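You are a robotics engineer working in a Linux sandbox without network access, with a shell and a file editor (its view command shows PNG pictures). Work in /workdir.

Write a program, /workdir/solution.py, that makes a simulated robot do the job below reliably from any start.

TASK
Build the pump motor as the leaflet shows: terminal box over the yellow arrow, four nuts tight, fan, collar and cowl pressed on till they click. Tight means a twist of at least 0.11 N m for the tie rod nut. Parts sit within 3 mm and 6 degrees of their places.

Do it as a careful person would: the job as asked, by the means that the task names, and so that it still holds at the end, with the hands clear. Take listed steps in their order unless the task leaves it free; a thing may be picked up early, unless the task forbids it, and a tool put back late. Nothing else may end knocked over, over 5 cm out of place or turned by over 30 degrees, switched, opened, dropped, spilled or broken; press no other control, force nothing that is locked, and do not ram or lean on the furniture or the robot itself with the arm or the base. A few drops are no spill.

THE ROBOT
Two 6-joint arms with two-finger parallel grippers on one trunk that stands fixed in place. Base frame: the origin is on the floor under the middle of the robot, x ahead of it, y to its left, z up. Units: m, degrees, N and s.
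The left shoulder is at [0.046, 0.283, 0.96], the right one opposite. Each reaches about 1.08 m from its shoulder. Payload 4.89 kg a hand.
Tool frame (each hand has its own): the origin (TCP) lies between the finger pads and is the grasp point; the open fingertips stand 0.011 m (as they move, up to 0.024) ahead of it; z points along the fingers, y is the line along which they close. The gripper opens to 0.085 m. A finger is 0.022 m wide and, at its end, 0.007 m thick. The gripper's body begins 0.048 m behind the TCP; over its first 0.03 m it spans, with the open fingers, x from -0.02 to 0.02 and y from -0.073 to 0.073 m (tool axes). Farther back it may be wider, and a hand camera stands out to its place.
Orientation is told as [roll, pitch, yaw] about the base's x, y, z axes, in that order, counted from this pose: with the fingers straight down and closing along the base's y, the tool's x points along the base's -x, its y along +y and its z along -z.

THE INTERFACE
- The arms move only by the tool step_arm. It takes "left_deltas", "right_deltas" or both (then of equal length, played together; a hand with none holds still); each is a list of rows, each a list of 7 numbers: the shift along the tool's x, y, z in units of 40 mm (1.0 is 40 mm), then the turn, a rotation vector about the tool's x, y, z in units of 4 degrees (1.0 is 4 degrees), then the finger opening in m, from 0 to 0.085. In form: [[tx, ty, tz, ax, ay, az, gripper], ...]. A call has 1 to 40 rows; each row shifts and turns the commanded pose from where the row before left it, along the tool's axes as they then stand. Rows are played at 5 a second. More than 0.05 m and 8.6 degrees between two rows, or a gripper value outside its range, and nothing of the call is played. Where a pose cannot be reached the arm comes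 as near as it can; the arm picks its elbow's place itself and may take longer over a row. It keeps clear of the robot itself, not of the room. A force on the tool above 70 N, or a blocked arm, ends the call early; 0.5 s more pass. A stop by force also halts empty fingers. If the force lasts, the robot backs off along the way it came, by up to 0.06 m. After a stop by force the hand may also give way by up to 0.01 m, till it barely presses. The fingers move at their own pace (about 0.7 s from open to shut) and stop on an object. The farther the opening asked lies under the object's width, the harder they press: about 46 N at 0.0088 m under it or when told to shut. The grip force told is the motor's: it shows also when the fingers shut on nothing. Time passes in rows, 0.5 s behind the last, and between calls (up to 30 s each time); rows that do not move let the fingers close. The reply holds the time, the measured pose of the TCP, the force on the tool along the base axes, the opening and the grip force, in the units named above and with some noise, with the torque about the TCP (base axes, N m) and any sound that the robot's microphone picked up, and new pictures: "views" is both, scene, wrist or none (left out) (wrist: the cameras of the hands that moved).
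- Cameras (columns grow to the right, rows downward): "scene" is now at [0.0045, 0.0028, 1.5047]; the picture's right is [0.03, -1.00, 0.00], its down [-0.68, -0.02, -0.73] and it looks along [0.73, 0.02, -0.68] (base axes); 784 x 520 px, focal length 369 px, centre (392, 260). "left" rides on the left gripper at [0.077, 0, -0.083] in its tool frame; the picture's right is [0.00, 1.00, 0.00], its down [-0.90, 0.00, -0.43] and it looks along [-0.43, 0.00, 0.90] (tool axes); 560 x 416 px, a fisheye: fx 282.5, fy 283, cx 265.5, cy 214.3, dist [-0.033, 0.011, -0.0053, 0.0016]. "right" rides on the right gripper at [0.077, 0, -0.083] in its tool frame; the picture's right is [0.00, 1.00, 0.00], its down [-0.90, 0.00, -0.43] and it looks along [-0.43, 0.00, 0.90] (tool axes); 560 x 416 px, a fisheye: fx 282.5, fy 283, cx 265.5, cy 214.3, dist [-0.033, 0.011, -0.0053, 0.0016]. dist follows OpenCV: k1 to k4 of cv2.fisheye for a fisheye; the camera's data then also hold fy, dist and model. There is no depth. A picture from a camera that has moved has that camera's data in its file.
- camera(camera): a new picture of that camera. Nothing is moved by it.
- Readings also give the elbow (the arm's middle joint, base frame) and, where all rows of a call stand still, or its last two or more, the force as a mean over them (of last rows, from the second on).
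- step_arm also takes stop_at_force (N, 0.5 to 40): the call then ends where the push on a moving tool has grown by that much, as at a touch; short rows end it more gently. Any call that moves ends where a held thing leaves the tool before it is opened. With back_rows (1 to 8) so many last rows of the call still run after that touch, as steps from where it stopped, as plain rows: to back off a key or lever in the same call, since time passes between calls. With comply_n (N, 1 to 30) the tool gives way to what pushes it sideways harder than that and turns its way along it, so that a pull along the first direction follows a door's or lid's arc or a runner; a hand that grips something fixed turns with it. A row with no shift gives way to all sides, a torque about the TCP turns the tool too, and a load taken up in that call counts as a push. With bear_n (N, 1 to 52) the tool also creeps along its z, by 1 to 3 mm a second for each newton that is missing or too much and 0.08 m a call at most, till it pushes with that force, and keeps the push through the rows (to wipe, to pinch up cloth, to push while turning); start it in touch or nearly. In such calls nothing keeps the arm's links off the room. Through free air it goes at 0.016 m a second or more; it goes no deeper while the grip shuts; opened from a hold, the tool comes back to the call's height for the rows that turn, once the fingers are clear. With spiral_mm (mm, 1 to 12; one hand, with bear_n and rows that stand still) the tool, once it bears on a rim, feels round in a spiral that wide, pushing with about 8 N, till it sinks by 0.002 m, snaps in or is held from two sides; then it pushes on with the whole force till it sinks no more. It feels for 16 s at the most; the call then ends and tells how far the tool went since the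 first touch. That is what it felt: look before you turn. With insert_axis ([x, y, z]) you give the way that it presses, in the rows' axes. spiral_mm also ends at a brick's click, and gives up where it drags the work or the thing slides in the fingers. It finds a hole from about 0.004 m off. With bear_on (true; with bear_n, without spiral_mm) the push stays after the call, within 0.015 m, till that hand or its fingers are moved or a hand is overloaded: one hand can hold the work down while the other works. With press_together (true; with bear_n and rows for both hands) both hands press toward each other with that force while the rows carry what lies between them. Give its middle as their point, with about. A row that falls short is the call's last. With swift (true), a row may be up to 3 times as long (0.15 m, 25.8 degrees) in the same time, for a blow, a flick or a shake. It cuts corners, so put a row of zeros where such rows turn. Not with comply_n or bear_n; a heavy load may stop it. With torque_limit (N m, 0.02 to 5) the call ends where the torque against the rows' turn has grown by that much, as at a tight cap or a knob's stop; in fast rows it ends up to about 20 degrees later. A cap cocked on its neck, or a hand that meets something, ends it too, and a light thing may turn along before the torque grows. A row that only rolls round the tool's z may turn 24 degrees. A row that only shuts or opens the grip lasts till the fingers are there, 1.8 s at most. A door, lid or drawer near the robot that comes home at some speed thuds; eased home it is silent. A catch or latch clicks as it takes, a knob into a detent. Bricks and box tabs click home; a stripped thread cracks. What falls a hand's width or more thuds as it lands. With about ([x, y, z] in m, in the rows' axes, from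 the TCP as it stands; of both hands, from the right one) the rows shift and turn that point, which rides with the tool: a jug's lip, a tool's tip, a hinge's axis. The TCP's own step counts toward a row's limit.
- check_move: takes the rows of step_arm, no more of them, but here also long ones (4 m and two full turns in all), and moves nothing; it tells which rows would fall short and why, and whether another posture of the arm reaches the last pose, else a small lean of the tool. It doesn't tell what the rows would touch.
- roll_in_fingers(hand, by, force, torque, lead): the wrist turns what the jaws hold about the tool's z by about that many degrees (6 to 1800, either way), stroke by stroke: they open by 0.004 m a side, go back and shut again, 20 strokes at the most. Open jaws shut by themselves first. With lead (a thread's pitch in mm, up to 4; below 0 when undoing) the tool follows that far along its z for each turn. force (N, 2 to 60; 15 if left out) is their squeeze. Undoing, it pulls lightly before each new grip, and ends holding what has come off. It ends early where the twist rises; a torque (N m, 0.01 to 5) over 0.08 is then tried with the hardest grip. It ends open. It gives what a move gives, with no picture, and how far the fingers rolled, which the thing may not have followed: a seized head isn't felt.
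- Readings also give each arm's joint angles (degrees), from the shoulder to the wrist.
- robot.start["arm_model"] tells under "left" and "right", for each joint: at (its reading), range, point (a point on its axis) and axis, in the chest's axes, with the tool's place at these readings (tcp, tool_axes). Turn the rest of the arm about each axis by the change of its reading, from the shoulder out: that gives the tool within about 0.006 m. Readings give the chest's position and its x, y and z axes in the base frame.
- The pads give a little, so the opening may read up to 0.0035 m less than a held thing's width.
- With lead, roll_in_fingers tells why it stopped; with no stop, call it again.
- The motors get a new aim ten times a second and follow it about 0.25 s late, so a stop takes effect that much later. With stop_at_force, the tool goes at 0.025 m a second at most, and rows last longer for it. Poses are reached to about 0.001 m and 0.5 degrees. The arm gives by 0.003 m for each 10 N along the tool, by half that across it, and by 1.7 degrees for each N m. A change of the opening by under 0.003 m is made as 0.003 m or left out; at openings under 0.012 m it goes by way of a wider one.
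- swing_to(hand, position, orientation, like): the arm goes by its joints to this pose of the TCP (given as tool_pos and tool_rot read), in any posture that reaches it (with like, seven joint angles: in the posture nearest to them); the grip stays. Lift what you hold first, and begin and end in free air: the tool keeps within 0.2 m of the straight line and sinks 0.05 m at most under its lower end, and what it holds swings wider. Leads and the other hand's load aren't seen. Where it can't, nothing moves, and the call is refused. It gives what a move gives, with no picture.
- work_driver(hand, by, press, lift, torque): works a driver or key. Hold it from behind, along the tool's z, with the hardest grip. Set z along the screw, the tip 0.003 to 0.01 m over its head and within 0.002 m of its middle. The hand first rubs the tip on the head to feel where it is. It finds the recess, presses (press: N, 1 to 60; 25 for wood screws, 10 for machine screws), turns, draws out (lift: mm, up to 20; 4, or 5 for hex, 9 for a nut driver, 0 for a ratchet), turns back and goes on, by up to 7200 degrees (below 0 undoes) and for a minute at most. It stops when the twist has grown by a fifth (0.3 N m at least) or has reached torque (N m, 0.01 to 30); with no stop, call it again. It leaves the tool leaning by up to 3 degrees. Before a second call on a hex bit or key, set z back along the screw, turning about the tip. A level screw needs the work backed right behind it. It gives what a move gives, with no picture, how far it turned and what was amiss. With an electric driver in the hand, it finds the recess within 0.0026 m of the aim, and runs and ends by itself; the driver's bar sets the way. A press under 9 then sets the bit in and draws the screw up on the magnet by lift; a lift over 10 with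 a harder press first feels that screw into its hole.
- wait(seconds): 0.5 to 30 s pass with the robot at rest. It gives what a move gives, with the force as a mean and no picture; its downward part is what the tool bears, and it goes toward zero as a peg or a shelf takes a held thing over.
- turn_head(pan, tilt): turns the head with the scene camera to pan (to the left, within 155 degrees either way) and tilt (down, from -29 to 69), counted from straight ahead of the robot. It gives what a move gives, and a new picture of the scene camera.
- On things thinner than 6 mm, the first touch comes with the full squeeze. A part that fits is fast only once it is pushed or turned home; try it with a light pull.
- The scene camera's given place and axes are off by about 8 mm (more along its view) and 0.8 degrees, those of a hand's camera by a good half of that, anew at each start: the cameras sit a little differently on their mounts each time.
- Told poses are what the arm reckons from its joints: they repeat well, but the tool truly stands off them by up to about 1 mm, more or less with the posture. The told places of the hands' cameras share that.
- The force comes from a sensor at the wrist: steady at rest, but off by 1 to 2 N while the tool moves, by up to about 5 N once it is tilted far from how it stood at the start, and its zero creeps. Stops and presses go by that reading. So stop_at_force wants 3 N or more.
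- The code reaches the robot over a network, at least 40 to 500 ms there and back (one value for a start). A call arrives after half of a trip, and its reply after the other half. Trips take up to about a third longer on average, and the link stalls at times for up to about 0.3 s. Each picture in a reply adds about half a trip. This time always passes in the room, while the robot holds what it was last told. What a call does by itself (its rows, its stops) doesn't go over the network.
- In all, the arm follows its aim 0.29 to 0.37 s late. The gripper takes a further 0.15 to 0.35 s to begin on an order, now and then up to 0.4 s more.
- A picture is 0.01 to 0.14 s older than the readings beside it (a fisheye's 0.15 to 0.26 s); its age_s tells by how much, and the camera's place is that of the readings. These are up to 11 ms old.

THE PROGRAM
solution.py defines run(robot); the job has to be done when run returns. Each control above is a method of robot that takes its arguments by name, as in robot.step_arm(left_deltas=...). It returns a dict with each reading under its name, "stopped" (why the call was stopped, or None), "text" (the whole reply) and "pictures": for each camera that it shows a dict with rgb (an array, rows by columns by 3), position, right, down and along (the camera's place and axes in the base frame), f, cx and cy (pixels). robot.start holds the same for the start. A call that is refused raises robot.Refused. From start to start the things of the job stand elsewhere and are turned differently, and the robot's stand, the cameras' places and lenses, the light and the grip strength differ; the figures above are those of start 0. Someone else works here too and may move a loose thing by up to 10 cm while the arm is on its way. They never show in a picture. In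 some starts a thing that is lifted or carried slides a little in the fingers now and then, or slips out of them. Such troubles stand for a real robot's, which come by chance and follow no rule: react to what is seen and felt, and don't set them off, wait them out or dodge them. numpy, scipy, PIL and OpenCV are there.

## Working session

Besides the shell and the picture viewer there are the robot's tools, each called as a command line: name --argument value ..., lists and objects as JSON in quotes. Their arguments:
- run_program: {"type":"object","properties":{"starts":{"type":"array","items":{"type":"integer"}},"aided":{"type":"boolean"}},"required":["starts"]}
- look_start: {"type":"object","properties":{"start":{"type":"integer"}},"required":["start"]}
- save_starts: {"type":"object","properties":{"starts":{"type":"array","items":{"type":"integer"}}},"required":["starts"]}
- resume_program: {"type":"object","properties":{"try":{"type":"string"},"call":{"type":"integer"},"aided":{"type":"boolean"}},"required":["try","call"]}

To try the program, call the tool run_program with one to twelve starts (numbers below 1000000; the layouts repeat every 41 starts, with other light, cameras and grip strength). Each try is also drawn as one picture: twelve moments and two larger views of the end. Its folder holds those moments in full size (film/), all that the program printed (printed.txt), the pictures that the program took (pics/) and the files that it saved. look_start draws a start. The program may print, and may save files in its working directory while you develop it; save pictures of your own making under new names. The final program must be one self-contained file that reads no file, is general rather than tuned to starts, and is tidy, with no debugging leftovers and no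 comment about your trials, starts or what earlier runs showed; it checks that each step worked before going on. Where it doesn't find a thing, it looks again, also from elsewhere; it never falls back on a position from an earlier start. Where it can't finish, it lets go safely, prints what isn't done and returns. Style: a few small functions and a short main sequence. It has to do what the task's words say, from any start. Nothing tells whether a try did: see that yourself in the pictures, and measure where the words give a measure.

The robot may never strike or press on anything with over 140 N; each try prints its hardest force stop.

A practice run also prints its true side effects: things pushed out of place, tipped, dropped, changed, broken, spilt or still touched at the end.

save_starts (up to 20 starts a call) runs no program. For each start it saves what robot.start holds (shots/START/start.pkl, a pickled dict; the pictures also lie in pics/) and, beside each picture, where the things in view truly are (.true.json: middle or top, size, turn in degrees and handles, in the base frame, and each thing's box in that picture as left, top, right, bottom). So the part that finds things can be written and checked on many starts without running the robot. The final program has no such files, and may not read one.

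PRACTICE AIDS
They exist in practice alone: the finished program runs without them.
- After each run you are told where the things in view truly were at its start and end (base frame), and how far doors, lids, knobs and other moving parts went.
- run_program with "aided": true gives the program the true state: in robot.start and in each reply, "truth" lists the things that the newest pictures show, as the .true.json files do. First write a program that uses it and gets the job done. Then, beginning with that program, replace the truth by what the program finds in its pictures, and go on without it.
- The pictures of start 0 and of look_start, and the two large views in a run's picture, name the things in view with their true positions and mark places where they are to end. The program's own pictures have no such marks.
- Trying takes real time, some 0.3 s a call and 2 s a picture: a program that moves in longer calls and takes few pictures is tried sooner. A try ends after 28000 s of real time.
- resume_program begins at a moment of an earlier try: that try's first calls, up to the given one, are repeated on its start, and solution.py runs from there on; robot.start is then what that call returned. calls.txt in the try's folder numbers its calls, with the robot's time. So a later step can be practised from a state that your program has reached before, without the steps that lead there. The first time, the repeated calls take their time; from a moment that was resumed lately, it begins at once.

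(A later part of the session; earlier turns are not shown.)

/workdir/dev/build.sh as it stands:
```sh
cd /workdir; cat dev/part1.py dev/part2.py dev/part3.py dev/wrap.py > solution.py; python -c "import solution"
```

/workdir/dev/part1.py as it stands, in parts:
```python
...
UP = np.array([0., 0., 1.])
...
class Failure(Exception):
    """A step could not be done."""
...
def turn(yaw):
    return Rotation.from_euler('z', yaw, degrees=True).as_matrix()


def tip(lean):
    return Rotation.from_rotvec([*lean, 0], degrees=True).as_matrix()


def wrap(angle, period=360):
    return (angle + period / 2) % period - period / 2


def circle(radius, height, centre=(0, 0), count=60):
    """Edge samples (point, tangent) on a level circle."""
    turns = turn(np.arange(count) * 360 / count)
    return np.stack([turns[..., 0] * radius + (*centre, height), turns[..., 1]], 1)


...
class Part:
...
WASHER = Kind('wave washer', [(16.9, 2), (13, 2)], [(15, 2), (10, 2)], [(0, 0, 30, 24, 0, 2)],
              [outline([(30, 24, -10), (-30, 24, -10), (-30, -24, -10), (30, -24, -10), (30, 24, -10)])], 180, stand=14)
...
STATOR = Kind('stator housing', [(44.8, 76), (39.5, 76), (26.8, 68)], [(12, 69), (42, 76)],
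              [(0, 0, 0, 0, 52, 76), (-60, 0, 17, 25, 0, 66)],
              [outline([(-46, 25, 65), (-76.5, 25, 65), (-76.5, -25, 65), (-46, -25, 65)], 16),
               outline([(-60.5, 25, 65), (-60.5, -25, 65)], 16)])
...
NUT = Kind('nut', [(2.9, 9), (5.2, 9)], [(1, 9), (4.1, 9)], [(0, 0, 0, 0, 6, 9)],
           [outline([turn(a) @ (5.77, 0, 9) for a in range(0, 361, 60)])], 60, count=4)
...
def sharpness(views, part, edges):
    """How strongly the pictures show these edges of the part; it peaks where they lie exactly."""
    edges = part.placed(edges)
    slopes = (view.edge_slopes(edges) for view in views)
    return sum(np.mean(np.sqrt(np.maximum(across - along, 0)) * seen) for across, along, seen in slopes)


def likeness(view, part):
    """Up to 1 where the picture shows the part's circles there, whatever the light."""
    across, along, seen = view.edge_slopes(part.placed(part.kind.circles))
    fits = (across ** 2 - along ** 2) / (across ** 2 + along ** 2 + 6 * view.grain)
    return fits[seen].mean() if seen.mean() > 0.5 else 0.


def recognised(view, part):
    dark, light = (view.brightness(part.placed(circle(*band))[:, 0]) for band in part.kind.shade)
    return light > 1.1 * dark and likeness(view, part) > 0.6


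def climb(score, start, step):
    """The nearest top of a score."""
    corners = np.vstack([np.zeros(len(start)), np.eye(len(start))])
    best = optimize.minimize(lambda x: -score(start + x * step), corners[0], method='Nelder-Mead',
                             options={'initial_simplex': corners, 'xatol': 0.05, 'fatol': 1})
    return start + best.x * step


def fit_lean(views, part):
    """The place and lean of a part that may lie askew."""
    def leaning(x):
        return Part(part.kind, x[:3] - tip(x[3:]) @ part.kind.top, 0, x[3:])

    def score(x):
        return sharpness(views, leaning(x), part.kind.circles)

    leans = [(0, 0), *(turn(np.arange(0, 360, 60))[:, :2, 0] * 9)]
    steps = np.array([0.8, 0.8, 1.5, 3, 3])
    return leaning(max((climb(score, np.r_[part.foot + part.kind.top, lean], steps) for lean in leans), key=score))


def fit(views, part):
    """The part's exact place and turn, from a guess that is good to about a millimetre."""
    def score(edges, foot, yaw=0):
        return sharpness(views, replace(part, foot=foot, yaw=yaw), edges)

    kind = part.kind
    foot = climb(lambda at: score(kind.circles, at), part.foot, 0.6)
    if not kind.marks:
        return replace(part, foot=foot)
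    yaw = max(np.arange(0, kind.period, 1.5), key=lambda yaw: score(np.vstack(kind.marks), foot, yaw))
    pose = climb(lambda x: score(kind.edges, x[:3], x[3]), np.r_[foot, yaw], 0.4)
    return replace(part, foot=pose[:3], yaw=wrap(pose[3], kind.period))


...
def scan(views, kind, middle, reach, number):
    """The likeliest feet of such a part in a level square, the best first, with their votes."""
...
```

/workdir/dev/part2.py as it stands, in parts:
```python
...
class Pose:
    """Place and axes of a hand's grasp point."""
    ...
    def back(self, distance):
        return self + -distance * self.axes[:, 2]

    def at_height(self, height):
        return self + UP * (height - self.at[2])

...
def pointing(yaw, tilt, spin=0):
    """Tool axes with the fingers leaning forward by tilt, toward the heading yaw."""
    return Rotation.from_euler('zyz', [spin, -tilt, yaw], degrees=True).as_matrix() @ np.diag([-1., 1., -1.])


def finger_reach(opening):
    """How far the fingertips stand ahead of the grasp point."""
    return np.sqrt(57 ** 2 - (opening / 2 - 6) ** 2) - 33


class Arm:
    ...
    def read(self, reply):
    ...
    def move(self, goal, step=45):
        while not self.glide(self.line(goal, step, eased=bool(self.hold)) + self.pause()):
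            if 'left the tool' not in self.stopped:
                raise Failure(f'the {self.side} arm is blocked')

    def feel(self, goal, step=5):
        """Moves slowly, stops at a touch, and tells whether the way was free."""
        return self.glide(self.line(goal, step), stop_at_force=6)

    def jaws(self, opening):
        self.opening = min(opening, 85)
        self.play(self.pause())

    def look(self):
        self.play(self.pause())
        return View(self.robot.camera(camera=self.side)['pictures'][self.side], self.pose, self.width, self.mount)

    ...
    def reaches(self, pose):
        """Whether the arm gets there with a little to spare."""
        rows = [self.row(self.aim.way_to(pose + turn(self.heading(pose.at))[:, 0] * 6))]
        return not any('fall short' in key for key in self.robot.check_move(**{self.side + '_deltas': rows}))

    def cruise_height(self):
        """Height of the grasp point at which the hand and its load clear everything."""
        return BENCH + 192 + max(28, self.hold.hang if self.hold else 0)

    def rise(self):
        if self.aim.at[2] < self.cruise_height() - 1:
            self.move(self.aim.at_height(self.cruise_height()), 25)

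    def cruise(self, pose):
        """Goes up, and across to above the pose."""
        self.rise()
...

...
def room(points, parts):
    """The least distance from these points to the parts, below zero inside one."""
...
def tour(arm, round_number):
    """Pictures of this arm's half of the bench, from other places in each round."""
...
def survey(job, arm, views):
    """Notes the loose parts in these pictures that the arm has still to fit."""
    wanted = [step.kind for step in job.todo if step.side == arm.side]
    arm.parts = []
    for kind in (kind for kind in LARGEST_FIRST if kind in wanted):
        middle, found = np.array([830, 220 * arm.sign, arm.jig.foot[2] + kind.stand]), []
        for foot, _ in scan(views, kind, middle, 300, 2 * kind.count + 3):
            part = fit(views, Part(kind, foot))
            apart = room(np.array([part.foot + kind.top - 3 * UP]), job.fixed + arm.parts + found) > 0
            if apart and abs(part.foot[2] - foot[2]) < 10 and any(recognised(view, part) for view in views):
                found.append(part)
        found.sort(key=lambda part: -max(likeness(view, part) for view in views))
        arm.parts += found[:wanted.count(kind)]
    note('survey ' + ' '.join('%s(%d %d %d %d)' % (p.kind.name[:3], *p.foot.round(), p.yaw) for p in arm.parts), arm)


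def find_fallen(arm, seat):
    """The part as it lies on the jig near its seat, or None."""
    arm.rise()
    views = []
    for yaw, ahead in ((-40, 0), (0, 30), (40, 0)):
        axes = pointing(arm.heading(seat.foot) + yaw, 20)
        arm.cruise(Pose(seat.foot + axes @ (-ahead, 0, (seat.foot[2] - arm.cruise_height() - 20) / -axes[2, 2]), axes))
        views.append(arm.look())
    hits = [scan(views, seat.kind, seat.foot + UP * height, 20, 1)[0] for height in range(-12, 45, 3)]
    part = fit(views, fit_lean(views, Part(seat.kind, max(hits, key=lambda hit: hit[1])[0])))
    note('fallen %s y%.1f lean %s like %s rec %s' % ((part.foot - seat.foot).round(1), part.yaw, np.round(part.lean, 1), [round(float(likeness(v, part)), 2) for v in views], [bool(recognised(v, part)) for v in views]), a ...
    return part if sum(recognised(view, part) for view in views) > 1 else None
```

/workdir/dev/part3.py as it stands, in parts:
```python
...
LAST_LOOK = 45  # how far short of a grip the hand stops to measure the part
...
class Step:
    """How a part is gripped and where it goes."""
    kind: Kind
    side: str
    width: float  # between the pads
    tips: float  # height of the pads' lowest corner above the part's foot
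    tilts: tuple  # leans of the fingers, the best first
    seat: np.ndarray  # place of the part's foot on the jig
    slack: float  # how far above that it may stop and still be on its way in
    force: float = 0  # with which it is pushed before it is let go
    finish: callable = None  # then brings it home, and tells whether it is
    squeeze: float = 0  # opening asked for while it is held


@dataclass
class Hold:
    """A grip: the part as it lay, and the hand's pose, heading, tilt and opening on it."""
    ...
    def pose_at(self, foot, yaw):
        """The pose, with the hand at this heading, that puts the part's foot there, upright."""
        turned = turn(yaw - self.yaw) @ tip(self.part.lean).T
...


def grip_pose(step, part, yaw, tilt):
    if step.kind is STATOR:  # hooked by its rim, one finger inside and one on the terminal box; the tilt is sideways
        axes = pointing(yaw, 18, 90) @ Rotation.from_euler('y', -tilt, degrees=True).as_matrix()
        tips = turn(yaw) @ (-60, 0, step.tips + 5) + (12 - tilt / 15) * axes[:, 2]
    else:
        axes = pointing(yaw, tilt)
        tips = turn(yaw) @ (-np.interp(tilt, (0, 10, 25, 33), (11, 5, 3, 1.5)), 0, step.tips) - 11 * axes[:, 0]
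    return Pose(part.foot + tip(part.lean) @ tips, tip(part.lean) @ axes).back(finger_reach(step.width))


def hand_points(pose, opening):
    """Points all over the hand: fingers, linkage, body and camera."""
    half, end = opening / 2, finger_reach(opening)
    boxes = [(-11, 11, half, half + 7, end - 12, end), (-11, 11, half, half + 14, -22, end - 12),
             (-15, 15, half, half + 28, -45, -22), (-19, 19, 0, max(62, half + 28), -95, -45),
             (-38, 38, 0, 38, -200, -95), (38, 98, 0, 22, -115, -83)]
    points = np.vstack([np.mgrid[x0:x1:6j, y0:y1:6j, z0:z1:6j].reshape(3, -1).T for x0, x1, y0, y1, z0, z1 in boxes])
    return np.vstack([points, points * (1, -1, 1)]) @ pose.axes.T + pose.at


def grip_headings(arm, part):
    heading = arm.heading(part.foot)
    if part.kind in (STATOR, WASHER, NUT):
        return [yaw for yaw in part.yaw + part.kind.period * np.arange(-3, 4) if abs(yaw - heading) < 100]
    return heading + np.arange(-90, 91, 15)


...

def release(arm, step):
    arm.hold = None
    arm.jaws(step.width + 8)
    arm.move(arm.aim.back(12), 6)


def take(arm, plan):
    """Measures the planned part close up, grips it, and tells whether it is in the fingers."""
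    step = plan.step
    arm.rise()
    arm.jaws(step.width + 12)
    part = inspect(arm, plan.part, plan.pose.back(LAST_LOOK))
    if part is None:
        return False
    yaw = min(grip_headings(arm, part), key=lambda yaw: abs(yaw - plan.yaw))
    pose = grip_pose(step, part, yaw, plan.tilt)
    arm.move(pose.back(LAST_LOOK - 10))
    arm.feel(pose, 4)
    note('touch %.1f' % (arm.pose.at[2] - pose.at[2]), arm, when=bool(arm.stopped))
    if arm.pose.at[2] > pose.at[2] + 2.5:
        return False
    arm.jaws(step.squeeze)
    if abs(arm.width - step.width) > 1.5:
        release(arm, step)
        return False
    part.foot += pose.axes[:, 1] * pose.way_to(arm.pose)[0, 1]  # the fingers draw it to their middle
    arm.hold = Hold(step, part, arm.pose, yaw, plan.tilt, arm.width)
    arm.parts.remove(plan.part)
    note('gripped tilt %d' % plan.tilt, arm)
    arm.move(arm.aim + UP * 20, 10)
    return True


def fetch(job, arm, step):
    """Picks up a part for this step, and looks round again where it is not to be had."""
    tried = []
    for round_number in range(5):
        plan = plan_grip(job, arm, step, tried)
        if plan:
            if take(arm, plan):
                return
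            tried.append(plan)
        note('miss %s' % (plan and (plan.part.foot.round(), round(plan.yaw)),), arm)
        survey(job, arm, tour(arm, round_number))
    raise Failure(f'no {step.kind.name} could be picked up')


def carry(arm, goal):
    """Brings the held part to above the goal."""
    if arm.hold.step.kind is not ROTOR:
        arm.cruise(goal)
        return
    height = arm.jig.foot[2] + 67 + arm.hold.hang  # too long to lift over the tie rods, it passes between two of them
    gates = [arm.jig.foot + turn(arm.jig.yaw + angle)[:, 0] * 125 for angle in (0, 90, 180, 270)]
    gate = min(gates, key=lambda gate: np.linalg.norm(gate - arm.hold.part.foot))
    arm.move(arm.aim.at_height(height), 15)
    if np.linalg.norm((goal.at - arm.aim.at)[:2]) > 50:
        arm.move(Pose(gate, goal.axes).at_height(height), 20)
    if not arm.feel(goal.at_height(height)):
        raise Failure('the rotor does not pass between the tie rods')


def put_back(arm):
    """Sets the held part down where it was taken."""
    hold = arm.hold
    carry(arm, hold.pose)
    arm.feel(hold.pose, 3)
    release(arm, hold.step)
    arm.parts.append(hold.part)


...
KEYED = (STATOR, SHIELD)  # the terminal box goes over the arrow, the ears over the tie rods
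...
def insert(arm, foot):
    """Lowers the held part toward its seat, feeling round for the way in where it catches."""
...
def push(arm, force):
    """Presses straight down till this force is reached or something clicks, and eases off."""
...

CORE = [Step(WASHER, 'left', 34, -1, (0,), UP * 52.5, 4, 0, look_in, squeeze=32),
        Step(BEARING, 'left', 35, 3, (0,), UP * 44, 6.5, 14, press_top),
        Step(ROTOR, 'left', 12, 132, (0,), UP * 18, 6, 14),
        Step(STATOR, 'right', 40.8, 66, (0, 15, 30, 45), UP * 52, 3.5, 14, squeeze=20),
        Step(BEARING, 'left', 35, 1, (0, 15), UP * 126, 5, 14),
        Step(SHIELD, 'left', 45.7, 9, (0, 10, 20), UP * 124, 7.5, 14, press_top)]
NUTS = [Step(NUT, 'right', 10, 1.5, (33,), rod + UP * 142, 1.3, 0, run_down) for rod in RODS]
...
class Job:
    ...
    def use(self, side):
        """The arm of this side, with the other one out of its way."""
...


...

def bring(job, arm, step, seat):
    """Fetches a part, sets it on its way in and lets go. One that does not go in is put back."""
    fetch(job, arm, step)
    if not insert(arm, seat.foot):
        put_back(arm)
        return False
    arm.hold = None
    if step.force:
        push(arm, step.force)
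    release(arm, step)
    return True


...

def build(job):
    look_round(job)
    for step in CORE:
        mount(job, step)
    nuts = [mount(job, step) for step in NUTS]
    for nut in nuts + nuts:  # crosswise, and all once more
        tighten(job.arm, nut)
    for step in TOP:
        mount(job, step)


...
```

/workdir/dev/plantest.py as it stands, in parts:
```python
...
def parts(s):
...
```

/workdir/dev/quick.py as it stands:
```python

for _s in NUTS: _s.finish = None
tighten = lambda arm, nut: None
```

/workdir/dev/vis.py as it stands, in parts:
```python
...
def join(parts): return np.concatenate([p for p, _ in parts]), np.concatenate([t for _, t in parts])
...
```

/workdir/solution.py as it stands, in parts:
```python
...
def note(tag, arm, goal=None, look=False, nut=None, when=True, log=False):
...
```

View /workdir/dev/v.png

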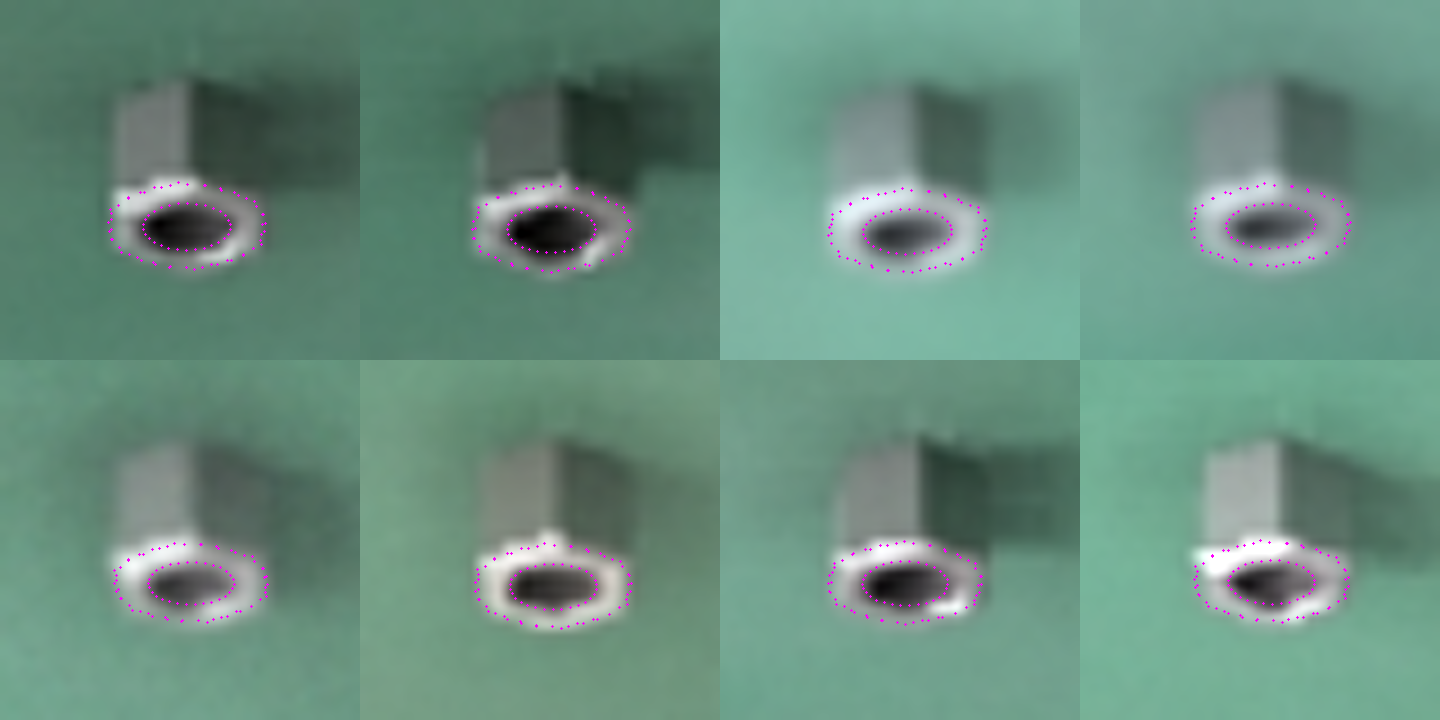

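```bash
cd /workdir; python - <<'E'
p=open('dev/part1.py').read()
old=p[p.index("def fit_lean(views, part):"):p.index("def fit(views, part):")]
new='''def fit_lean(views, part):
    """The place and lean of a part that may lie askew. A lean too slight to tell counts as none."""
    def leaning(x):
        return Part(kind, x[:3] - tip(x[3:]) @ kind.top, 0, x[3:])

    def score(x):
        return sharpness(views, leaning(x), kind.circles)

    kind, top = part.kind, part.foot + tip(part.lean) @ part.kind.top
    leans = [part.lean, *(turn(np.arange(0, 360, 60))[:, :2, 0] * 9)]
    x = max((climb(score, np.r_[top, lean], np.array([0.8, 0.8, 1.5, 3, 3])) for lean in leans), key=score)
    x[3:] *= np.hypot(*x[3:]) > max(2.5, 50 / max(kind.rings)[0])
    return leaning(x)


'''
p=p.replace(old,new); open('dev/part1.py','w').write(p)

p=open('dev/part2.py').read()
p=p.replace("np.array([830, 220 * arm.sign,","np.array([830, 200 * arm.sign,").replace("middle, 300, 2 * kind.count","middle, 320, 2 * kind.count")
p=p.replace("rec %s' % (","' % (").replace(", [bool(recognised(v, part)) for v in views]), arm)","), arm)")
p=p.replace("return part if sum(recognised(view, part) for view in views) > 1 else None","return part if np.median([likeness(view, part) for view in views]) > 0.6 else None")
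open('dev/part2.py','w').write(p)

p=open('dev/part3.py').read()
p=p.replace('''    squeeze: float = 0  # opening asked for while it is held
''','''    squeeze: float = 0  # opening asked for while it is held
    aside: float = 0  # how far to the left of its axis it is gripped
''')
old=p[p.index("def grip_pose("):p.index("def hand_points")]
new='''def grip_pose(step, part, yaw, tilt):
    if step is HOOK:  # one finger inside the stator's rim and one on its terminal box
        axes, tips = pointing(yaw, tilt, 90), turn(yaw) @ (-56.3, 0, step.tips - 6.5)
    else:
        axes, behind = pointing(yaw, tilt), np.interp(tilt, (0, 10, 25, 33), (11, 5, 3, 1.5))
        tips = turn(yaw) @ (-behind, step.aside, step.tips) - 11 * axes[:, 0]
    return Pose(part.foot + tip(part.lean) @ tips, tip(part.lean) @ axes).back(finger_reach(step.width))


'''
p=p.replace(old,new)
old=p[p.index("def grip_headings("):p.index("def release(")]
new='''def grip_headings(arm, step, part):
    heading = arm.heading(part.foot)
    if step is HOOK or part.kind in (WASHER, NUT):
        return [yaw for yaw in part.yaw + part.kind.period * np.arange(-3, 4) if abs(yaw - heading) < 100]
    if part.kind is STATOR:  # beside the terminal box, half way to where it is to be turned
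        return (heading + part.yaw) / 2 + np.arange(-15, 16, 15)
    return heading + np.arange(-90, 91, 15)


def plan_grip(arm, step, parts, obstacles, tried=()):
    """The grip on one of these parts that leaves the hand the most room, or None."""
    plans = []
    for part in (part for part in parts if part.kind is step.kind):
        others = [other for other in obstacles if other is not part]
        for rank, tilt in enumerate(step.tilts):
            for yaw in grip_headings(arm, step, part):
                pose = grip_pose(step, part, yaw, tilt)
                clear = min(room(hand_points(pose.back(back), step.width + 12), others) for back in (0, LAST_LOOK))
                misses = sum(np.linalg.norm(part.foot - old.part.foot) < 10 and abs(yaw - old.yaw) < 25 for old in tried)
                merit = min(clear, 15) - abs(yaw - arm.heading(part.foot)) / 20 - 5 * rank - 8 * misses
                if clear > -2:
                    plans.append((merit, Hold(step, part, pose, yaw, tilt)))
    for _, plan in sorted(plans, key=lambda plan: -plan[0]):
        if arm.reaches(plan.pose) and arm.reaches(plan.pose.at_height(arm.cruise_height())):
            return plan
    return None


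def inspect(arm, part, pose):
    """Measures a part from above and again close up. None where it is no longer there."""
    views = []
    arm.cruise(pose)
    while len(views) < 2:
        if views and not arm.feel(pose):
            return None
        views.append(arm.look())
        if not any(part.lean):
            part = replace(part, foot=scan(views[-1:], part.kind, part.foot, 8, 1)[0][0])
        if likeness(views[-1], part) < 0.35:
            return None
    part = fit(views, fit_lean(views, part))
    note('seen %s lean %s %s' % (part.foot.round(1), np.round(part.lean), [round(float(likeness(v, part)), 2) for v in views]), arm, when=any(part.lean) or min(likeness(v, part) for v in views) < 0.7)
    if np.mean([likeness(view, part) for view in views]) < 0.55:
        return None
    too_low = arm.jig.foot[2] + part.kind.stand - part.foot[2]
    if abs(too_low) < 4 and not any(part.lean):  # the bench's height tells the depth as well as the pictures do
        ray = part.foot + part.kind.top - views[-1].eye
        part.foot += ray / ray[2] * too_low / 2
    return part


'''
p=p.replace(old,new)
p=p.replace("min(grip_headings(arm, part), key","min(grip_headings(arm, step, part), key")
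p=p.replace('''    note('gripped tilt %d' % plan.tilt, arm)
    arm.move(arm.aim + UP * 20, 10)
    return True
''','''    note('gripped tilt %d' % plan.tilt, arm)
    return True
''')
old=p[p.index("def fetch("):p.index("def carry(")]
new='''def shift_stator(job, arm):
    """Drags the stator by its rim to the nearest place at which it can be hooked, its box toward the arm."""
    plan = plan_grip(arm, RIM, arm.parts, job.fixed + arm.parts)
    if not plan or not take(arm, plan):
        return
    hold, others = arm.hold, job.fixed + arm.parts
    base = np.vstack([circle(radius, 3) for radius in (20, 40, 58)])
    for shift in sorted(np.mgrid[-90:91:30, -90:91:30, :1].reshape(3, -1).T, key=np.linalg.norm):
        foot = hold.part.foot + shift
        goal = Part(STATOR, foot + UP * (arm.jig.foot[2] - foot[2]), arm.heading(foot))
        if room(goal.placed(base)[:, 0], others) > 0 and plan_grip(arm, HOOK, [goal], others):
            arm.move(hold.pose_at(goal.foot, hold.yaw + goal.yaw - hold.part.yaw), 8)
            break
    release(arm, RIM)


'''
p=p.replace(old,new)
p=p.replace('''    """Brings the held part to above the goal."""
''','''    """Brings the held part to above the goal."""
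    arm.move(arm.aim + UP * 20, 10)
''')
p=p.replace('''CORE = [Step(WASHER''','''HOOK = Step(STATOR, 'right', 40.8, 66, (18,), UP * 52, 3.5, 14, squeeze=20)
RIM = replace(HOOK, width=6.5, tips=68, tilts=(33, 45), squeeze=0, aside=-42)
CORE = [Step(WASHER''')
p=p.replace("        Step(STATOR, 'right', 40.8, 66, (0, 15, 30, 45), UP * 52, 3.5, 14, squeeze=20),\n","        HOOK,\n")
old=p[p.index("def bring("):p.index("def build(")]
new='''def bring(job, arm, step, seat, tried):
    """Picks a part up, sets it on its way in and lets go. Tells whether that worked."""
    plan = plan_grip(arm, step, arm.parts, job.fixed + arm.parts, tried)
    if not plan or not take(arm, plan):
        note('miss %s' % (plan and (plan.part.foot.round(), round(plan.yaw)),), arm)
        if plan:
            tried.append(plan)
        elif step is HOOK:
            shift_stator(job, arm)
        return False
    if not insert(arm, seat.foot):
        put_back(arm)
        return False
    arm.hold = None
    if step.force:
        push(arm, step.force)
    release(arm, step)
    return True


def look_again(job, arm, step, seat, round_number):
    """Looks over the bench anew, and on the jig where the part is missing. Tells whether it fell into its place."""
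    survey(job, arm, tour(arm, round_number))
    on_bench = sum(part.kind is step.kind for part in arm.parts)
    fallen = on_bench < sum(todo.kind is step.kind for todo in job.todo) and find_fallen(arm, seat)
    if not fallen:
        return False
    off = fallen.foot - seat.foot
    turned = step.kind in KEYED and abs(wrap(fallen.yaw - seat.yaw, step.kind.period)) > 3
    if np.hypot(*off[:2]) < 2.5 and off[2] < step.slack and np.hypot(*fallen.lean) < 4 and not turned:
        return True
    arm.parts = [fallen] + [part for part in arm.parts if part.kind is not step.kind]
    return False


def mount(job, step):
    """Fits a part. One that is not where it was, gets away or does not go in is looked for and taken up anew."""
    arm, tried = job.use(step.side), []
    for attempt in range(8):
        seat, arm.clicked = Part(step.kind, arm.jig.foot + turn(arm.jig.yaw) @ step.seat, arm.jig.yaw), False
        try:
            placed = attempt and look_again(job, arm, step, seat, attempt - 1) or bring(job, arm, step, seat, tried)
            if placed and (not step.finish or step.finish(arm, step, seat)):
                job.fixed.append(seat)
                job.todo.remove(step)
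                return seat
        except Slip as slip:
            print(f'Looking again: {slip}.')
            note('SLIP', arm)
    raise Failure(f'the {step.kind.name} could not be fitted')


'''
p=p.replace(old,new)
p=p.replace("    release(arm, hold.step)\n    arm.parts.append(hold.part)\n","    release(arm, hold.step)\n")
open('dev/part3.py','w').write(p)
E
cat > dev/calib.py <<'E'

_mount = mount
def mount(job, step):
    arm = job.use(step.side)
    seat = Part(step.kind, arm.jig.foot + turn(arm.jig.yaw) @ step.seat, arm.jig.yaw)
    if step.kind is not NUT or step is NUTS[0] or step is NUTS[1]:
        arm.rise(); arm.jaws(85); note('NEG ' + step.kind.name, arm); find_fallen(arm, seat)
    part = _mount(job, step)
    if step.kind is not NUT or step is NUTS[0] or step is NUTS[1]:
        arm.rise(); arm.jaws(85); note('POS ' + step.kind.name, arm); find_fallen(arm, seat)
    return part
E
sh dev/build.sh; cat dev/quick.py dev/calib.py >> solution.py; python -c "import solution"
```

```text
(no output)
```

run_program --starts '[15,5,7,21]' --aided true

```text
start 15: the program ran to its end; ended at 1225 s after 676 calls; force stops 0; side effects: none; picture: runs/039_start15/film.png
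truly, at the start (base frame, m): wave washer middle [0.73, 0.37, 0.755], turned -90.0 degrees; orange-sealed bearing middle [0.664, 0.218, 0.745], turned -106.0 degrees; orange-sealed bearing middle [0.688, 0.304, 0.745], turned -81.0 degrees; motor rotor middle [0.87, 0.24, 0.825], turned -90.0 degrees; upright stator housing middle [0.979, -0.053, 0.778], turned -125.0 degrees; rear end shield middle [0.943, 0.384, 0.749], turned -46.0 degrees; cooling fan middle [0.899, -0.376, 0.751], turned -103.0 degrees; fan collar middle [0.66, -0.224, 0.744], turned -74.0 degrees; fan cowl middle [0.989, -0.225, 0.765], turned -96.0 degrees
truly, at the end (base frame, m): motor rotor middle [0.85, 0.04, 0.838], turned -77.0 degrees; upright stator housing middle [0.838, 0.04, 0.83], turned -90.0 degrees; rear end shield middle [0.85, 0.04, 0.873], turned -90.0 degrees; tie rod nut middle [0.889, 0.079, 0.886], turned -88.0 degrees; tie rod nut middle [0.811, 0.079, 0.886], turned -88.0 degrees; tie rod nut middle [0.889, 0.001, 0.886], turned -33.0 degrees; tie rod nut middle [0.811, 0.001, 0.886], turned -31.0 degrees; cooling fan middle [0.85, 0.04, 0.897], turned -76.0 degrees; fan collar middle [0.85, 0.04, 0.912], turned -62.0 degrees; fan cowl middle [0.85, 0.04, 0.898], turned -77.0 degrees
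Done: the motor is built.

start 5: the program ran to its end; ended at 1306 s after 670 calls; force stops 0; side effects: none; picture: runs/039_start5/film.png
truly, at the start (base frame, m): wave washer middle [0.73, 0.37, 0.755], turned -90.0 degrees; orange-sealed bearing middle [0.621, 0.15, 0.745], turned -79.0 degrees; orange-sealed bearing middle [0.807, 0.325, 0.745], turned -124.0 degrees; motor rotor middle [0.87, 0.24, 0.825], turned -90.0 degrees; upright stator housing middle [0.94, -0.078, 0.778], turned -131.0 degrees; rear end shield middle [0.932, 0.401, 0.749], turned -112.0 degrees; tie rod nut middle [0.642, -0.002, 0.745], turned -110.0 degrees; tie rod nut middle [0.788, -0.173, 0.745], turned -81.0 degrees; tie rod nut middle [0.794, -0.229, 0.745], turned -33.0 degrees; tie rod nut middle [0.825, -0.297, 0.745], turned -67.0 degrees; cooling fan middle [0.895, -0.282, 0.751], turned -102.0 degrees; fan collar middle [0.731, -0.252, 0.744], turned -127.0 degrees; fan cowl middle [1.02, -0.275, 0.765], turned -71.0 degrees; nut driver middle [0.722, 0.061, 0.755], turned -73.0 degrees
truly, at the end (base frame, m): motor rotor middle [0.851, 0.04, 0.838], turned -78.0 degrees; upright stator housing middle [0.838, 0.04, 0.83], turned -90.0 degrees; rear end shield middle [0.851, 0.04, 0.873], turned 180.0 degrees; tie rod nut middle [0.889, 0.001, 0.886], turned -93.0 degrees; tie rod nut middle [0.811, 0.001, 0.886], turned -90.0 degrees; tie rod nut middle [0.889, 0.079, 0.886], turned -28.0 degrees; tie rod nut middle [0.811, 0.079, 0.886], turned -27.0 degrees; cooling fan middle [0.851, 0.04, 0.897], turned -81.0 degrees; fan collar middle [0.851, 0.04, 0.912], turned -111.0 degrees; fan cowl middle [0.851, 0.04, 0.898], turned -49.0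 degrees; nut driver middle [0.722, 0.061, 0.755], turned -73.0 degrees
Done: the motor is built.

start 7: the program ran to its end; ended at 1109 s after 728 calls; force stops 0; side effects: none; picture: runs/039_start7/film.png
truly, at the start (base frame, m): wave washer middle [0.73, 0.37, 0.755], turned -90.0 degrees; orange-sealed bearing middle [0.749, 0.15, 0.745], turned -95.0 degrees; orange-sealed bearing middle [0.74, 0.278, 0.745], turned -54.0 degrees; motor rotor middle [0.87, 0.24, 0.825], turned -90.0 degrees; upright stator housing middle [0.91, -0.12, 0.778], turned -134.0 degrees; rear end shield middle [0.84, 0.427, 0.749], turned -77.0 degrees; cooling fan middle [0.877, -0.327, 0.751], turned -103.0 degrees; fan collar middle [0.684, -0.205, 0.744], turned -59.0 degrees; fan cowl middle [1.015, -0.298, 0.765], turned -115.0 degrees; nut driver middle [0.688, -0.008, 0.755], turned -86.0 degrees
truly, at the end (base frame, m): motor rotor middle [0.851, 0.04, 0.838], turned -78.0 degrees; upright stator housing middle [0.838, 0.04, 0.83], turned -91.0 degrees; rear end shield middle [0.85, 0.04, 0.873], turned -90.0 degrees; tie rod nut middle [0.811, 0.001, 0.886], turned -152.0 degrees; tie rod nut middle [0.756, -0.105, 0.745], turned -110.0 degrees; tie rod nut middle [0.76, -0.138, 0.745], turned -129.0 degrees; tie rod nut middle [0.889, 0.079, 0.886], turned -29.0 degrees; cooling fan middle [0.877, -0.327, 0.751], turned -103.0 degrees; fan collar middle [0.684, -0.205, 0.744], turned -59.0 degrees; fan cowl middle [1.015, -0.298, 0.765], turned -115.0 degrees
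Looking again: the nut slipped out.
Looking again: the nut slipped out.
Not done: the nut could not be fitted. Still to fit: nut, nut, fan, collar, cowl

start 21: the program ran to its end; ended at 1541 s after 789 calls; force stops 0; side effects: none; picture: runs/039_start21/film.png
truly, at the start (base frame, m): wave washer middle [0.73, 0.37, 0.755], turned -90.0 degrees; orange-sealed bearing middle [0.795, 0.279, 0.745], turned -76.0 degrees; orange-sealed bearing middle [0.738, 0.27, 0.745], turned -101.0 degrees; motor rotor middle [0.87, 0.24, 0.825], turned -90.0 degrees; upright stator housing middle [0.997, -0.079, 0.778], turned -118.0 degrees; rear end shield middle [0.833, 0.427, 0.749], turned -44.0 degrees; cooling fan middle [0.831, -0.34, 0.751], turned -111.0 degrees; fan collar middle [0.806, -0.206, 0.744], turned -69.0 degrees; fan cowl middle [1.015, -0.311, 0.765], turned -114.0 degrees; nut driver middle [0.7, 0.043, 0.755], turned -84.0 degrees
truly, at the end (base frame, m): motor rotor middle [0.85, 0.04, 0.838], turned -78.0 degrees; upright stator housing middle [0.838, 0.04, 0.83], turned -90.0 degrees; rear end shield middle [0.85, 0.041, 0.873], turned -90.0 degrees; tie rod nut middle [0.889, 0.079, 0.886], turned -90.0 degrees; tie rod nut middle [0.811, 0.001, 0.886], turned -91.0 degrees; tie rod nut middle [0.811, 0.079, 0.886], turned -86.0 degrees; tie rod nut middle [0.889, 0.001, 0.886], turned -33.0 degrees; cooling fan middle [0.85, 0.04, 0.897], turned -87.0 degrees; fan collar middle [0.85, 0.04, 0.912], turned -54.0 degrees; fan cowl middle [0.85, 0.041, 0.898], turned -90.0 degrees; nut driver middle [0.7, 0.043, 0.755], turned -84.0 degrees
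Done: the motor is built.
```

```bash
cd /workdir; python - <<'E'
import re,collections
R=collections.defaultdict(list)
for s in (15,5,7,21):
    L=open(f'runs/039_start{s}/notes.txt').read().splitlines()
    for a,b in zip(L,L[1:]):
        m=re.search(r'(NEG|POS) (\w+)',a)
        if m and 'fallen' in b:
            g=re.search(r'fallen \[(.*?)\] y(\S+) lean \[(.*?)\] like \[(.*?)\]',b)
            like=sorted(map(float,g[4].split(',')))
            R[(m[2],m[1])].append('%.2f@(%s)l%d'%(like[1],' '.join('%.0f'%float(x) for x in g[1].split()),max(abs(float(x)) for x in g[3].split())))
for k,v in R.items(): print(k,*v)
E
for s in 15 5 7 21; do echo == $s; grep -E "touch|MOVED|STOP|SLIP|miss|seen|gripped.*stator|SHORT" runs/039_start$s/notes.txt | grep -v -E "STOP.*row 5 .left" | cut -c1-170 | sed -E "s/stopped in row//; s/the commanded pose is now the measured one//" | head -24; done
```

```text
('wave', 'NEG') 0.67@(-0 -0 -4)l6 0.62@(-1 -1 -3)l7 0.60@(0 -0 -4)l6 0.57@(-2 -0 -2)l8
('wave', 'POS') 0.68@(-7 3 1)l5 0.69@(-6 1 1)l20 0.74@(-1 -0 -1)l14 0.77@(-0 1 -9)l6
('bearing', 'NEG') 0.56@(-1 1 -16)l9 0.26@(-9 4 -0)l13 0.62@(-4 1 -12)l7 0.31@(-6 6 -10)l6 0.59@(-2 2 -15)l7 0.24@(0 4 2)l60 0.64@(-3 -1 -14)l8 0.22@(-14 4 -2)l4
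('bearing', 'POS') 0.87@(1 -0 -2)l0 0.57@(0 -1 -1)l0 0.86@(1 -0 -2)l0 0.55@(0 -1 -2)l0 0.82@(1 -0 -2)l0 0.50@(0 -0 -1)l0 0.86@(1 -0 -1)l0 0.50@(1 0 -1)l0
('rotor', 'NEG') 0.24@(21 -20 -7)l0 0.28@(36 31 34)l10 0.10@(-15 -15 22)l4 0.19@(39 -14 32)l6
('rotor', 'POS') 0.69@(0 -1 -2)l0 0.65@(1 0 -2)l0 0.67@(0 -0 -1)l0 0.78@(0 0 -1)l0
('stator', 'NEG') 0.10@(-8 2 -6)l9 0.11@(-23 -4 -10)l10 0.08@(-20 4 -14)l7 0.06@(-18 -2 -15)l4
('stator', 'POS') 0.72@(0 -0 -2)l0 0.69@(-0 -0 -2)l0 0.72@(0 0 -2)l0 0.75@(-0 0 -2)l0
('rear', 'NEG') 0.56@(1 -0 -13)l3 0.55@(0 2 -12)l3 0.56@(3 1 -14)l3 0.55@(1 0 -12)l3
('rear', 'POS') 0.54@(0 -0 -1)l0 0.59@(0 -0 -1)l0 0.49@(-1 0 1)l0 0.49@(1 -0 -2)l0
('nut', 'NEG') 0.44@(7 6 -10)l66 0.34@(-9 -6 6)l21 0.49@(2 5 -9)l59 0.10@(-7 11 43)l0 0.47@(-1 -5 -2)l35 0.44@(1 1 -8)l35 0.56@(5 6 -8)l65 0.21@(-6 16 18)l13
('nut', 'POS') 0.87@(-0 0 -1)l0 0.73@(0 -0 -1)l0 0.80@(-0 0 -1)l0 0.63@(0 -0 -2)l0 0.90@(-0 0 -1)l0 0.67@(0 -0 -1)l0 0.89@(0 0 -2)l0 0.78@(0 -1 -1)l0
('fan', 'NEG') 0.25@(-3 4 9)l12 0.21@(-4 3 9)l12 0.26@(-11 -7 -0)l10
('fan', 'POS') 0.50@(0 -1 -0)l0 0.50@(0 -0 -1)l0 0.50@(1 0 -2)l0
('collar', 'NEG') 0.34@(1 2 -10)l7 0.42@(1 4 -10)l14 0.43@(1 -0 -10)l7
('collar', 'POS') 0.74@(0 -0 -1)l0 0.74@(0 0 -1)l0 0.75@(1 0 -2)l0
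('cowl', 'NEG') 0.13@(-18 5 -5)l15 0.17@(-19 -18 -1)l2 0.22@(-6 -7 -7)l9
('cowl', 'POS') 0.69@(0 0 -2)l0 0.73@(0 -0 -2)l0 0.76@(0 1 -2)l0
== 15
225 401 miss None   w85.3 F(0 1 0)
237 424 gripped tilt 33 stator true (988 -60 740) d (1.2 -0.9 1.1) y-124 t0  w5.3 F(-1 1 3)
240 428   SHORT [('right hand out of reach, approached as far as the arm can', 'row 11 (row 11: joint 3 at its end (1 is at the shoulder); short by 0.004 m and 3.0 degree
243 433   SHORT [('right hand out of reach, approached as far as the arm can', 'row 4 (row 4: joint 3 at its end (1 is at the shoulder); short by 0.023 m and 0.0 degrees)
245 437   SHORT [('right hand out of reach, approached as far as the arm can', 'row 2 (row 2: joint 3 at its end (1 is at the shoulder); short by 0.024 m and 0.0 degrees)
269 485 gripped tilt 18 stator true (984 -60 740) d (-0.2 -1.2 0.6) y-71 t0  w40.8 F(1 0 2)
499 907 seen [ 754.4 -107.6  739.9] lean [ 0. -0.] [0.87, 0.69]   w22.0 F(0 0 -0)
520 949 seen [835.4 -80.4 739. ] lean [-0. -0.] [0.81, 0.68]   w22.0 F(0 0 -1)
== 5
225 431 miss None   w85.2 F(1 1 -1)
237 455 gripped tilt 33 stator true (949 -86 740) d (0.8 0.9 0.1) y-131 t0  w5.1 F(1 1 3)
268 519 gripped tilt 18 stator true (945 -119 740) d (-1.4 -0.2 -0.3) y-67 t0  w40.8 F(1 1 4)
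465 908 seen [ 788.2 -173.5  739.6] lean [ 0. -0.] [0.84, 0.69]   w22.5 F(2 0 -0)
496 969 seen [641.9  -1.8 740. ] lean [-0. -0.] [0.87, 0.68]   w21.6 F(1 0 1)
== 7
233 351 miss (array([ 918., -128.,  740.]), -45)   w53.2 F(0 -1 1)
248 367 miss None   w85.1 F(0 -1 0)
260 394 gripped tilt 33 stator true (1008 -127 740) d (1.7 0.0 -0.2) y-137 t0  w5.3 F(-1 -1 4)
266 403   SHORT [('right hand out of reach, approached as far as the arm can', 'row 3 (row 3: joint 3 at its end (1 is at the shoulder); short by 0.023 m and 0.0 degrees)
268 405   SHORT [('right hand out of reach, approached as far as the arm can', 'row 2 (row 2: joint 3 at its end (1 is at the shoulder); short by 0.023 m and 0.0 degrees)
292 446 gripped tilt 18 stator true (1004 -123 740) d (-1.4 -0.2 -0.6) y-84 t0  w40.9 F(2 -0 3)
340 529   MOVED bearin (0.0 0.6 3.1) t0 at (749 149 960) ['carry', 'cruise', 'rise', 'move', 'glide']
494 762   STOP  6 (right hand): the held thing left the tool; 
494 762   MOVED nut (73.8 5.3 85.5) t90 at (766 -108 881) ['carry', 'cruise', 'rise', 'move', 'glide']
494 762 SLIP nut true (756 -105 738) d (-15.6 2.1 -115.4) y-110 t90  w0.0 F(1 -1 0)
562 865   STOP  6 (right hand): the held thing left the tool; 
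562 865   MOVED nut (86.5 3.5 69.7) t90 at (787 -146 875) ['carry', 'cruise', 'rise', 'move', 'glide']
562 865 SLIP nut true (760 -138 740) d (-33.0 9.3 -106.9) y-129 t90  w0.0 F(1 -2 0)
585 897 miss None   w84.8 F(1 -0 -0)
607 928 miss None   w84.8 F(1 -0 -0)
629 960 miss None   w84.8 F(1 0 -0)
651 993 miss None   w84.8 F(1 0 -0)
682 1038 miss (array([689., 106., 741.]), 26)   w21.6 F(1 -2 0)
705 1072 miss None   w85.1 F(1 -0 -0)
727 1104 miss None   w85.1 F(0 -0 -0)
== 21
194 380   MOVED rotor (-0.5 0.6 6.8) t0 at (851 40 963) ['bring', 'insert', 'carry', 'feel', 'glide']
302 591 miss None   w85.2 F(1 -1 0)
314 614 gripped tilt 33 stator true (1007 -84 740) d (1.8 1.2 -0.1) y-118 t0  w5.3 F(1 0 4)
317 618   SHORT [('right hand out of reach, approached as far as the arm can', 'row 9 (row 9: joint 3 at its end (1 is at the shoulder); short by 0.003 m and 3.0 degrees)
320 624   SHORT [('right hand out of reach, approached as far as the arm can', 'row 4 (row 4: joint 3 at its end (1 is at the shoulder); short by 0.023 m and 0.0 degrees)
322 628   SHORT [('right hand out of reach, approached as far as the arm can', 'row 2 (row 2: joint 3 at its end (1 is at the shoulder); short by 0.024 m and 0.0 degrees)
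346 680 gripped tilt 18 stator true (1004 -83 740) d (-1.8 0.1 -0.4) y-76 t0  w40.8 F(3 1 3)
683 1343 miss (array([ 807., -206.,  740.]), 16)   w33.6 F(2 0 1)
761 1491   MOVED cowl (0.9 0.1 3.2) t0 at (846 38 991) ['insert', 'carry', 'cruise', 'move', 'glide']
764 1499   MOVED cowl (0.5 -0.3 -1.2) t3 at (847 38 938) ['mount', 'bring', 'insert', 'feel', 'glide']
```

```bash
cd /workdir; awk '$1>470' runs/039_start7/notes.txt | cut -c1-200 | sed -E "s/stopped in row//; s/the commanded pose is now the measured one//" | head -50
```

```text
471 728 NEG nut   w85.1 F(0 -0 -0)
480 738 fallen [ 0.6  0.7 -8.2] y3.3 lean [ 35. -24.] like [0.16, 0.45, 0.44]    w85.1 F(1 -0 -1)
492 758 gripped tilt 33 nut true (773 -108 740) d (1.3 -0.3 -0.8) y-48 t1  w10.1 F(1 -1 1)
494 762   STOP  6 (right hand): the held thing left the tool; 
494 762   MOVED nut (73.8 5.3 85.5) t90 at (766 -108 881) ['carry', 'cruise', 'rise', 'move', 'glide']
494 762 SLIP nut true (756 -105 738) d (-15.6 2.1 -115.4) y-110 t90  w0.0 F(1 -1 0)
508 777 survey cow(1015 -298 739 0) fan(878 -327 740 0) col(685 -206 740 0) nut(783 -184 740 4) nut(794 -147 740 -8)   w85.1 F(1 -1 0)
517 793 fallen [-10.5  -8.3   6.2] y21.6 lean [-0.  0.] like [0.08, 0.41, 0.38]    w85.1 F(1 -0 -0)
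529 812 gripped tilt 33 nut true (783 -184 740) d (0.2 0.9 -0.9) y-117 t0  w10.1 F(1 -0 -0)
535 826 lowered nut true (811 1 882) d (0.8 0.5 -0.5) y-152 t0 togo (-0.8 -0.5 -0.7) w10.1 F(-1 -3 -1)
539 832 POS nut   w85.1 F(1 -1 -1)
548 841 fallen [ 0.  -0.1 -1.1] y27.1 lean [-0.  0.] like [0.67, 0.64, 0.72]    w85.1 F(1 0 -0)
560 862 gripped tilt 33 nut true (794 -147 740) d (0.9 -0.1 -0.5) y-70 t0  w10.1 F(1 -2 1)
562 865   STOP  6 (right hand): the held thing left the tool; 
562 865   MOVED nut (86.5 3.5 69.7) t90 at (787 -146 875) ['carry', 'cruise', 'rise', 'move', 'glide']
562 865 SLIP nut true (760 -138 740) d (-33.0 9.3 -106.9) y-129 t90  w0.0 F(1 -2 0)
576 880 survey cow(1016 -299 739 0) fan(878 -327 740 0) col(685 -205 739 0)   w84.8 F(1 -1 0)
585 897 fallen [ 5.1  5.9 -7.5] y-18.0 lean [ 68.5 -32.2] like [0.79, 0.37, 0.43]    w84.8 F(1 -0 -0)
585 897 miss None   w84.8 F(1 -0 -0)
598 912 survey cow(1015 -298 739 0) fan(878 -327 740 0) col(685 -206 739 0) nut(1053 -333 742 -4)   w84.8 F(1 -1 0)
607 928 fallen [ 5.5  5.9 -7.5] y24.3 lean [ 69.7 -35.3] like [0.84, 0.39, 0.43]    w84.8 F(1 -0 -0)
607 928 miss None   w84.8 F(1 -0 -0)
620 943 survey cow(1014 -298 739 0) fan(878 -327 740 0) col(686 -205 739 0) nut(1060 -329 739 -5)   w84.8 F(1 -1 1)
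629 960 fallen [ 5.6  5.5 -7.7] y-20.9 lean [ 65.7 -35.7] like [0.8, 0.26, 0.48]    w84.8 F(1 0 -0)
629 960 miss None   w84.8 F(1 0 -0)
642 975 survey cow(1016 -298 739 0) fan(878 -327 740 0) col(684 -206 740 0)   w84.8 F(1 -1 0)
651 993 fallen [ 5.4  5.6 -7.7] y28.8 lean [ 67.6 -33.6] like [0.85, 0.37, 0.46]    w84.8 F(1 0 -0)
651 993 miss None   w84.8 F(1 0 -0)
664 1007 survey cow(1016 -298 739 0) fan(878 -327 740 0) col(685 -206 739 0) nut(689 106 741 25)   w84.8 F(1 -1 0)
673 1024 fallen [ 3.7  5.4 -3.4] y-22.3 lean [ 88.5 -24.5] like [0.86, 0.2, 0.38]    w84.8 F(1 -0 -0)
682 1038 miss (array([689., 106., 741.]), 26)   w21.6 F(1 -2 0)
696 1055 survey cow(1015 -298 739 0) fan(878 -327 740 0) col(685 -206 740 0)   w85.1 F(1 -1 0)
705 1072 fallen [ 5.4  5.9 -6.3] y-20.7 lean [ 67.5 -38.4] like [0.8, 0.11, 0.33]    w85.1 F(1 -0 -0)
705 1072 miss None   w85.1 F(1 -0 -0)
718 1087 survey cow(1015 -298 739 0) fan(878 -327 740 0) col(685 -206 740 0)   w85.1 F(1 -1 1)
727 1104 fallen [ 5.1  5.4 -7.1] y-18.0 lean [ 65.7 -33.6] like [0.77, 0.42, 0.45]    w85.1 F(0 -0 -0)
727 1104 miss None   w85.1 F(0 -0 -0)
```

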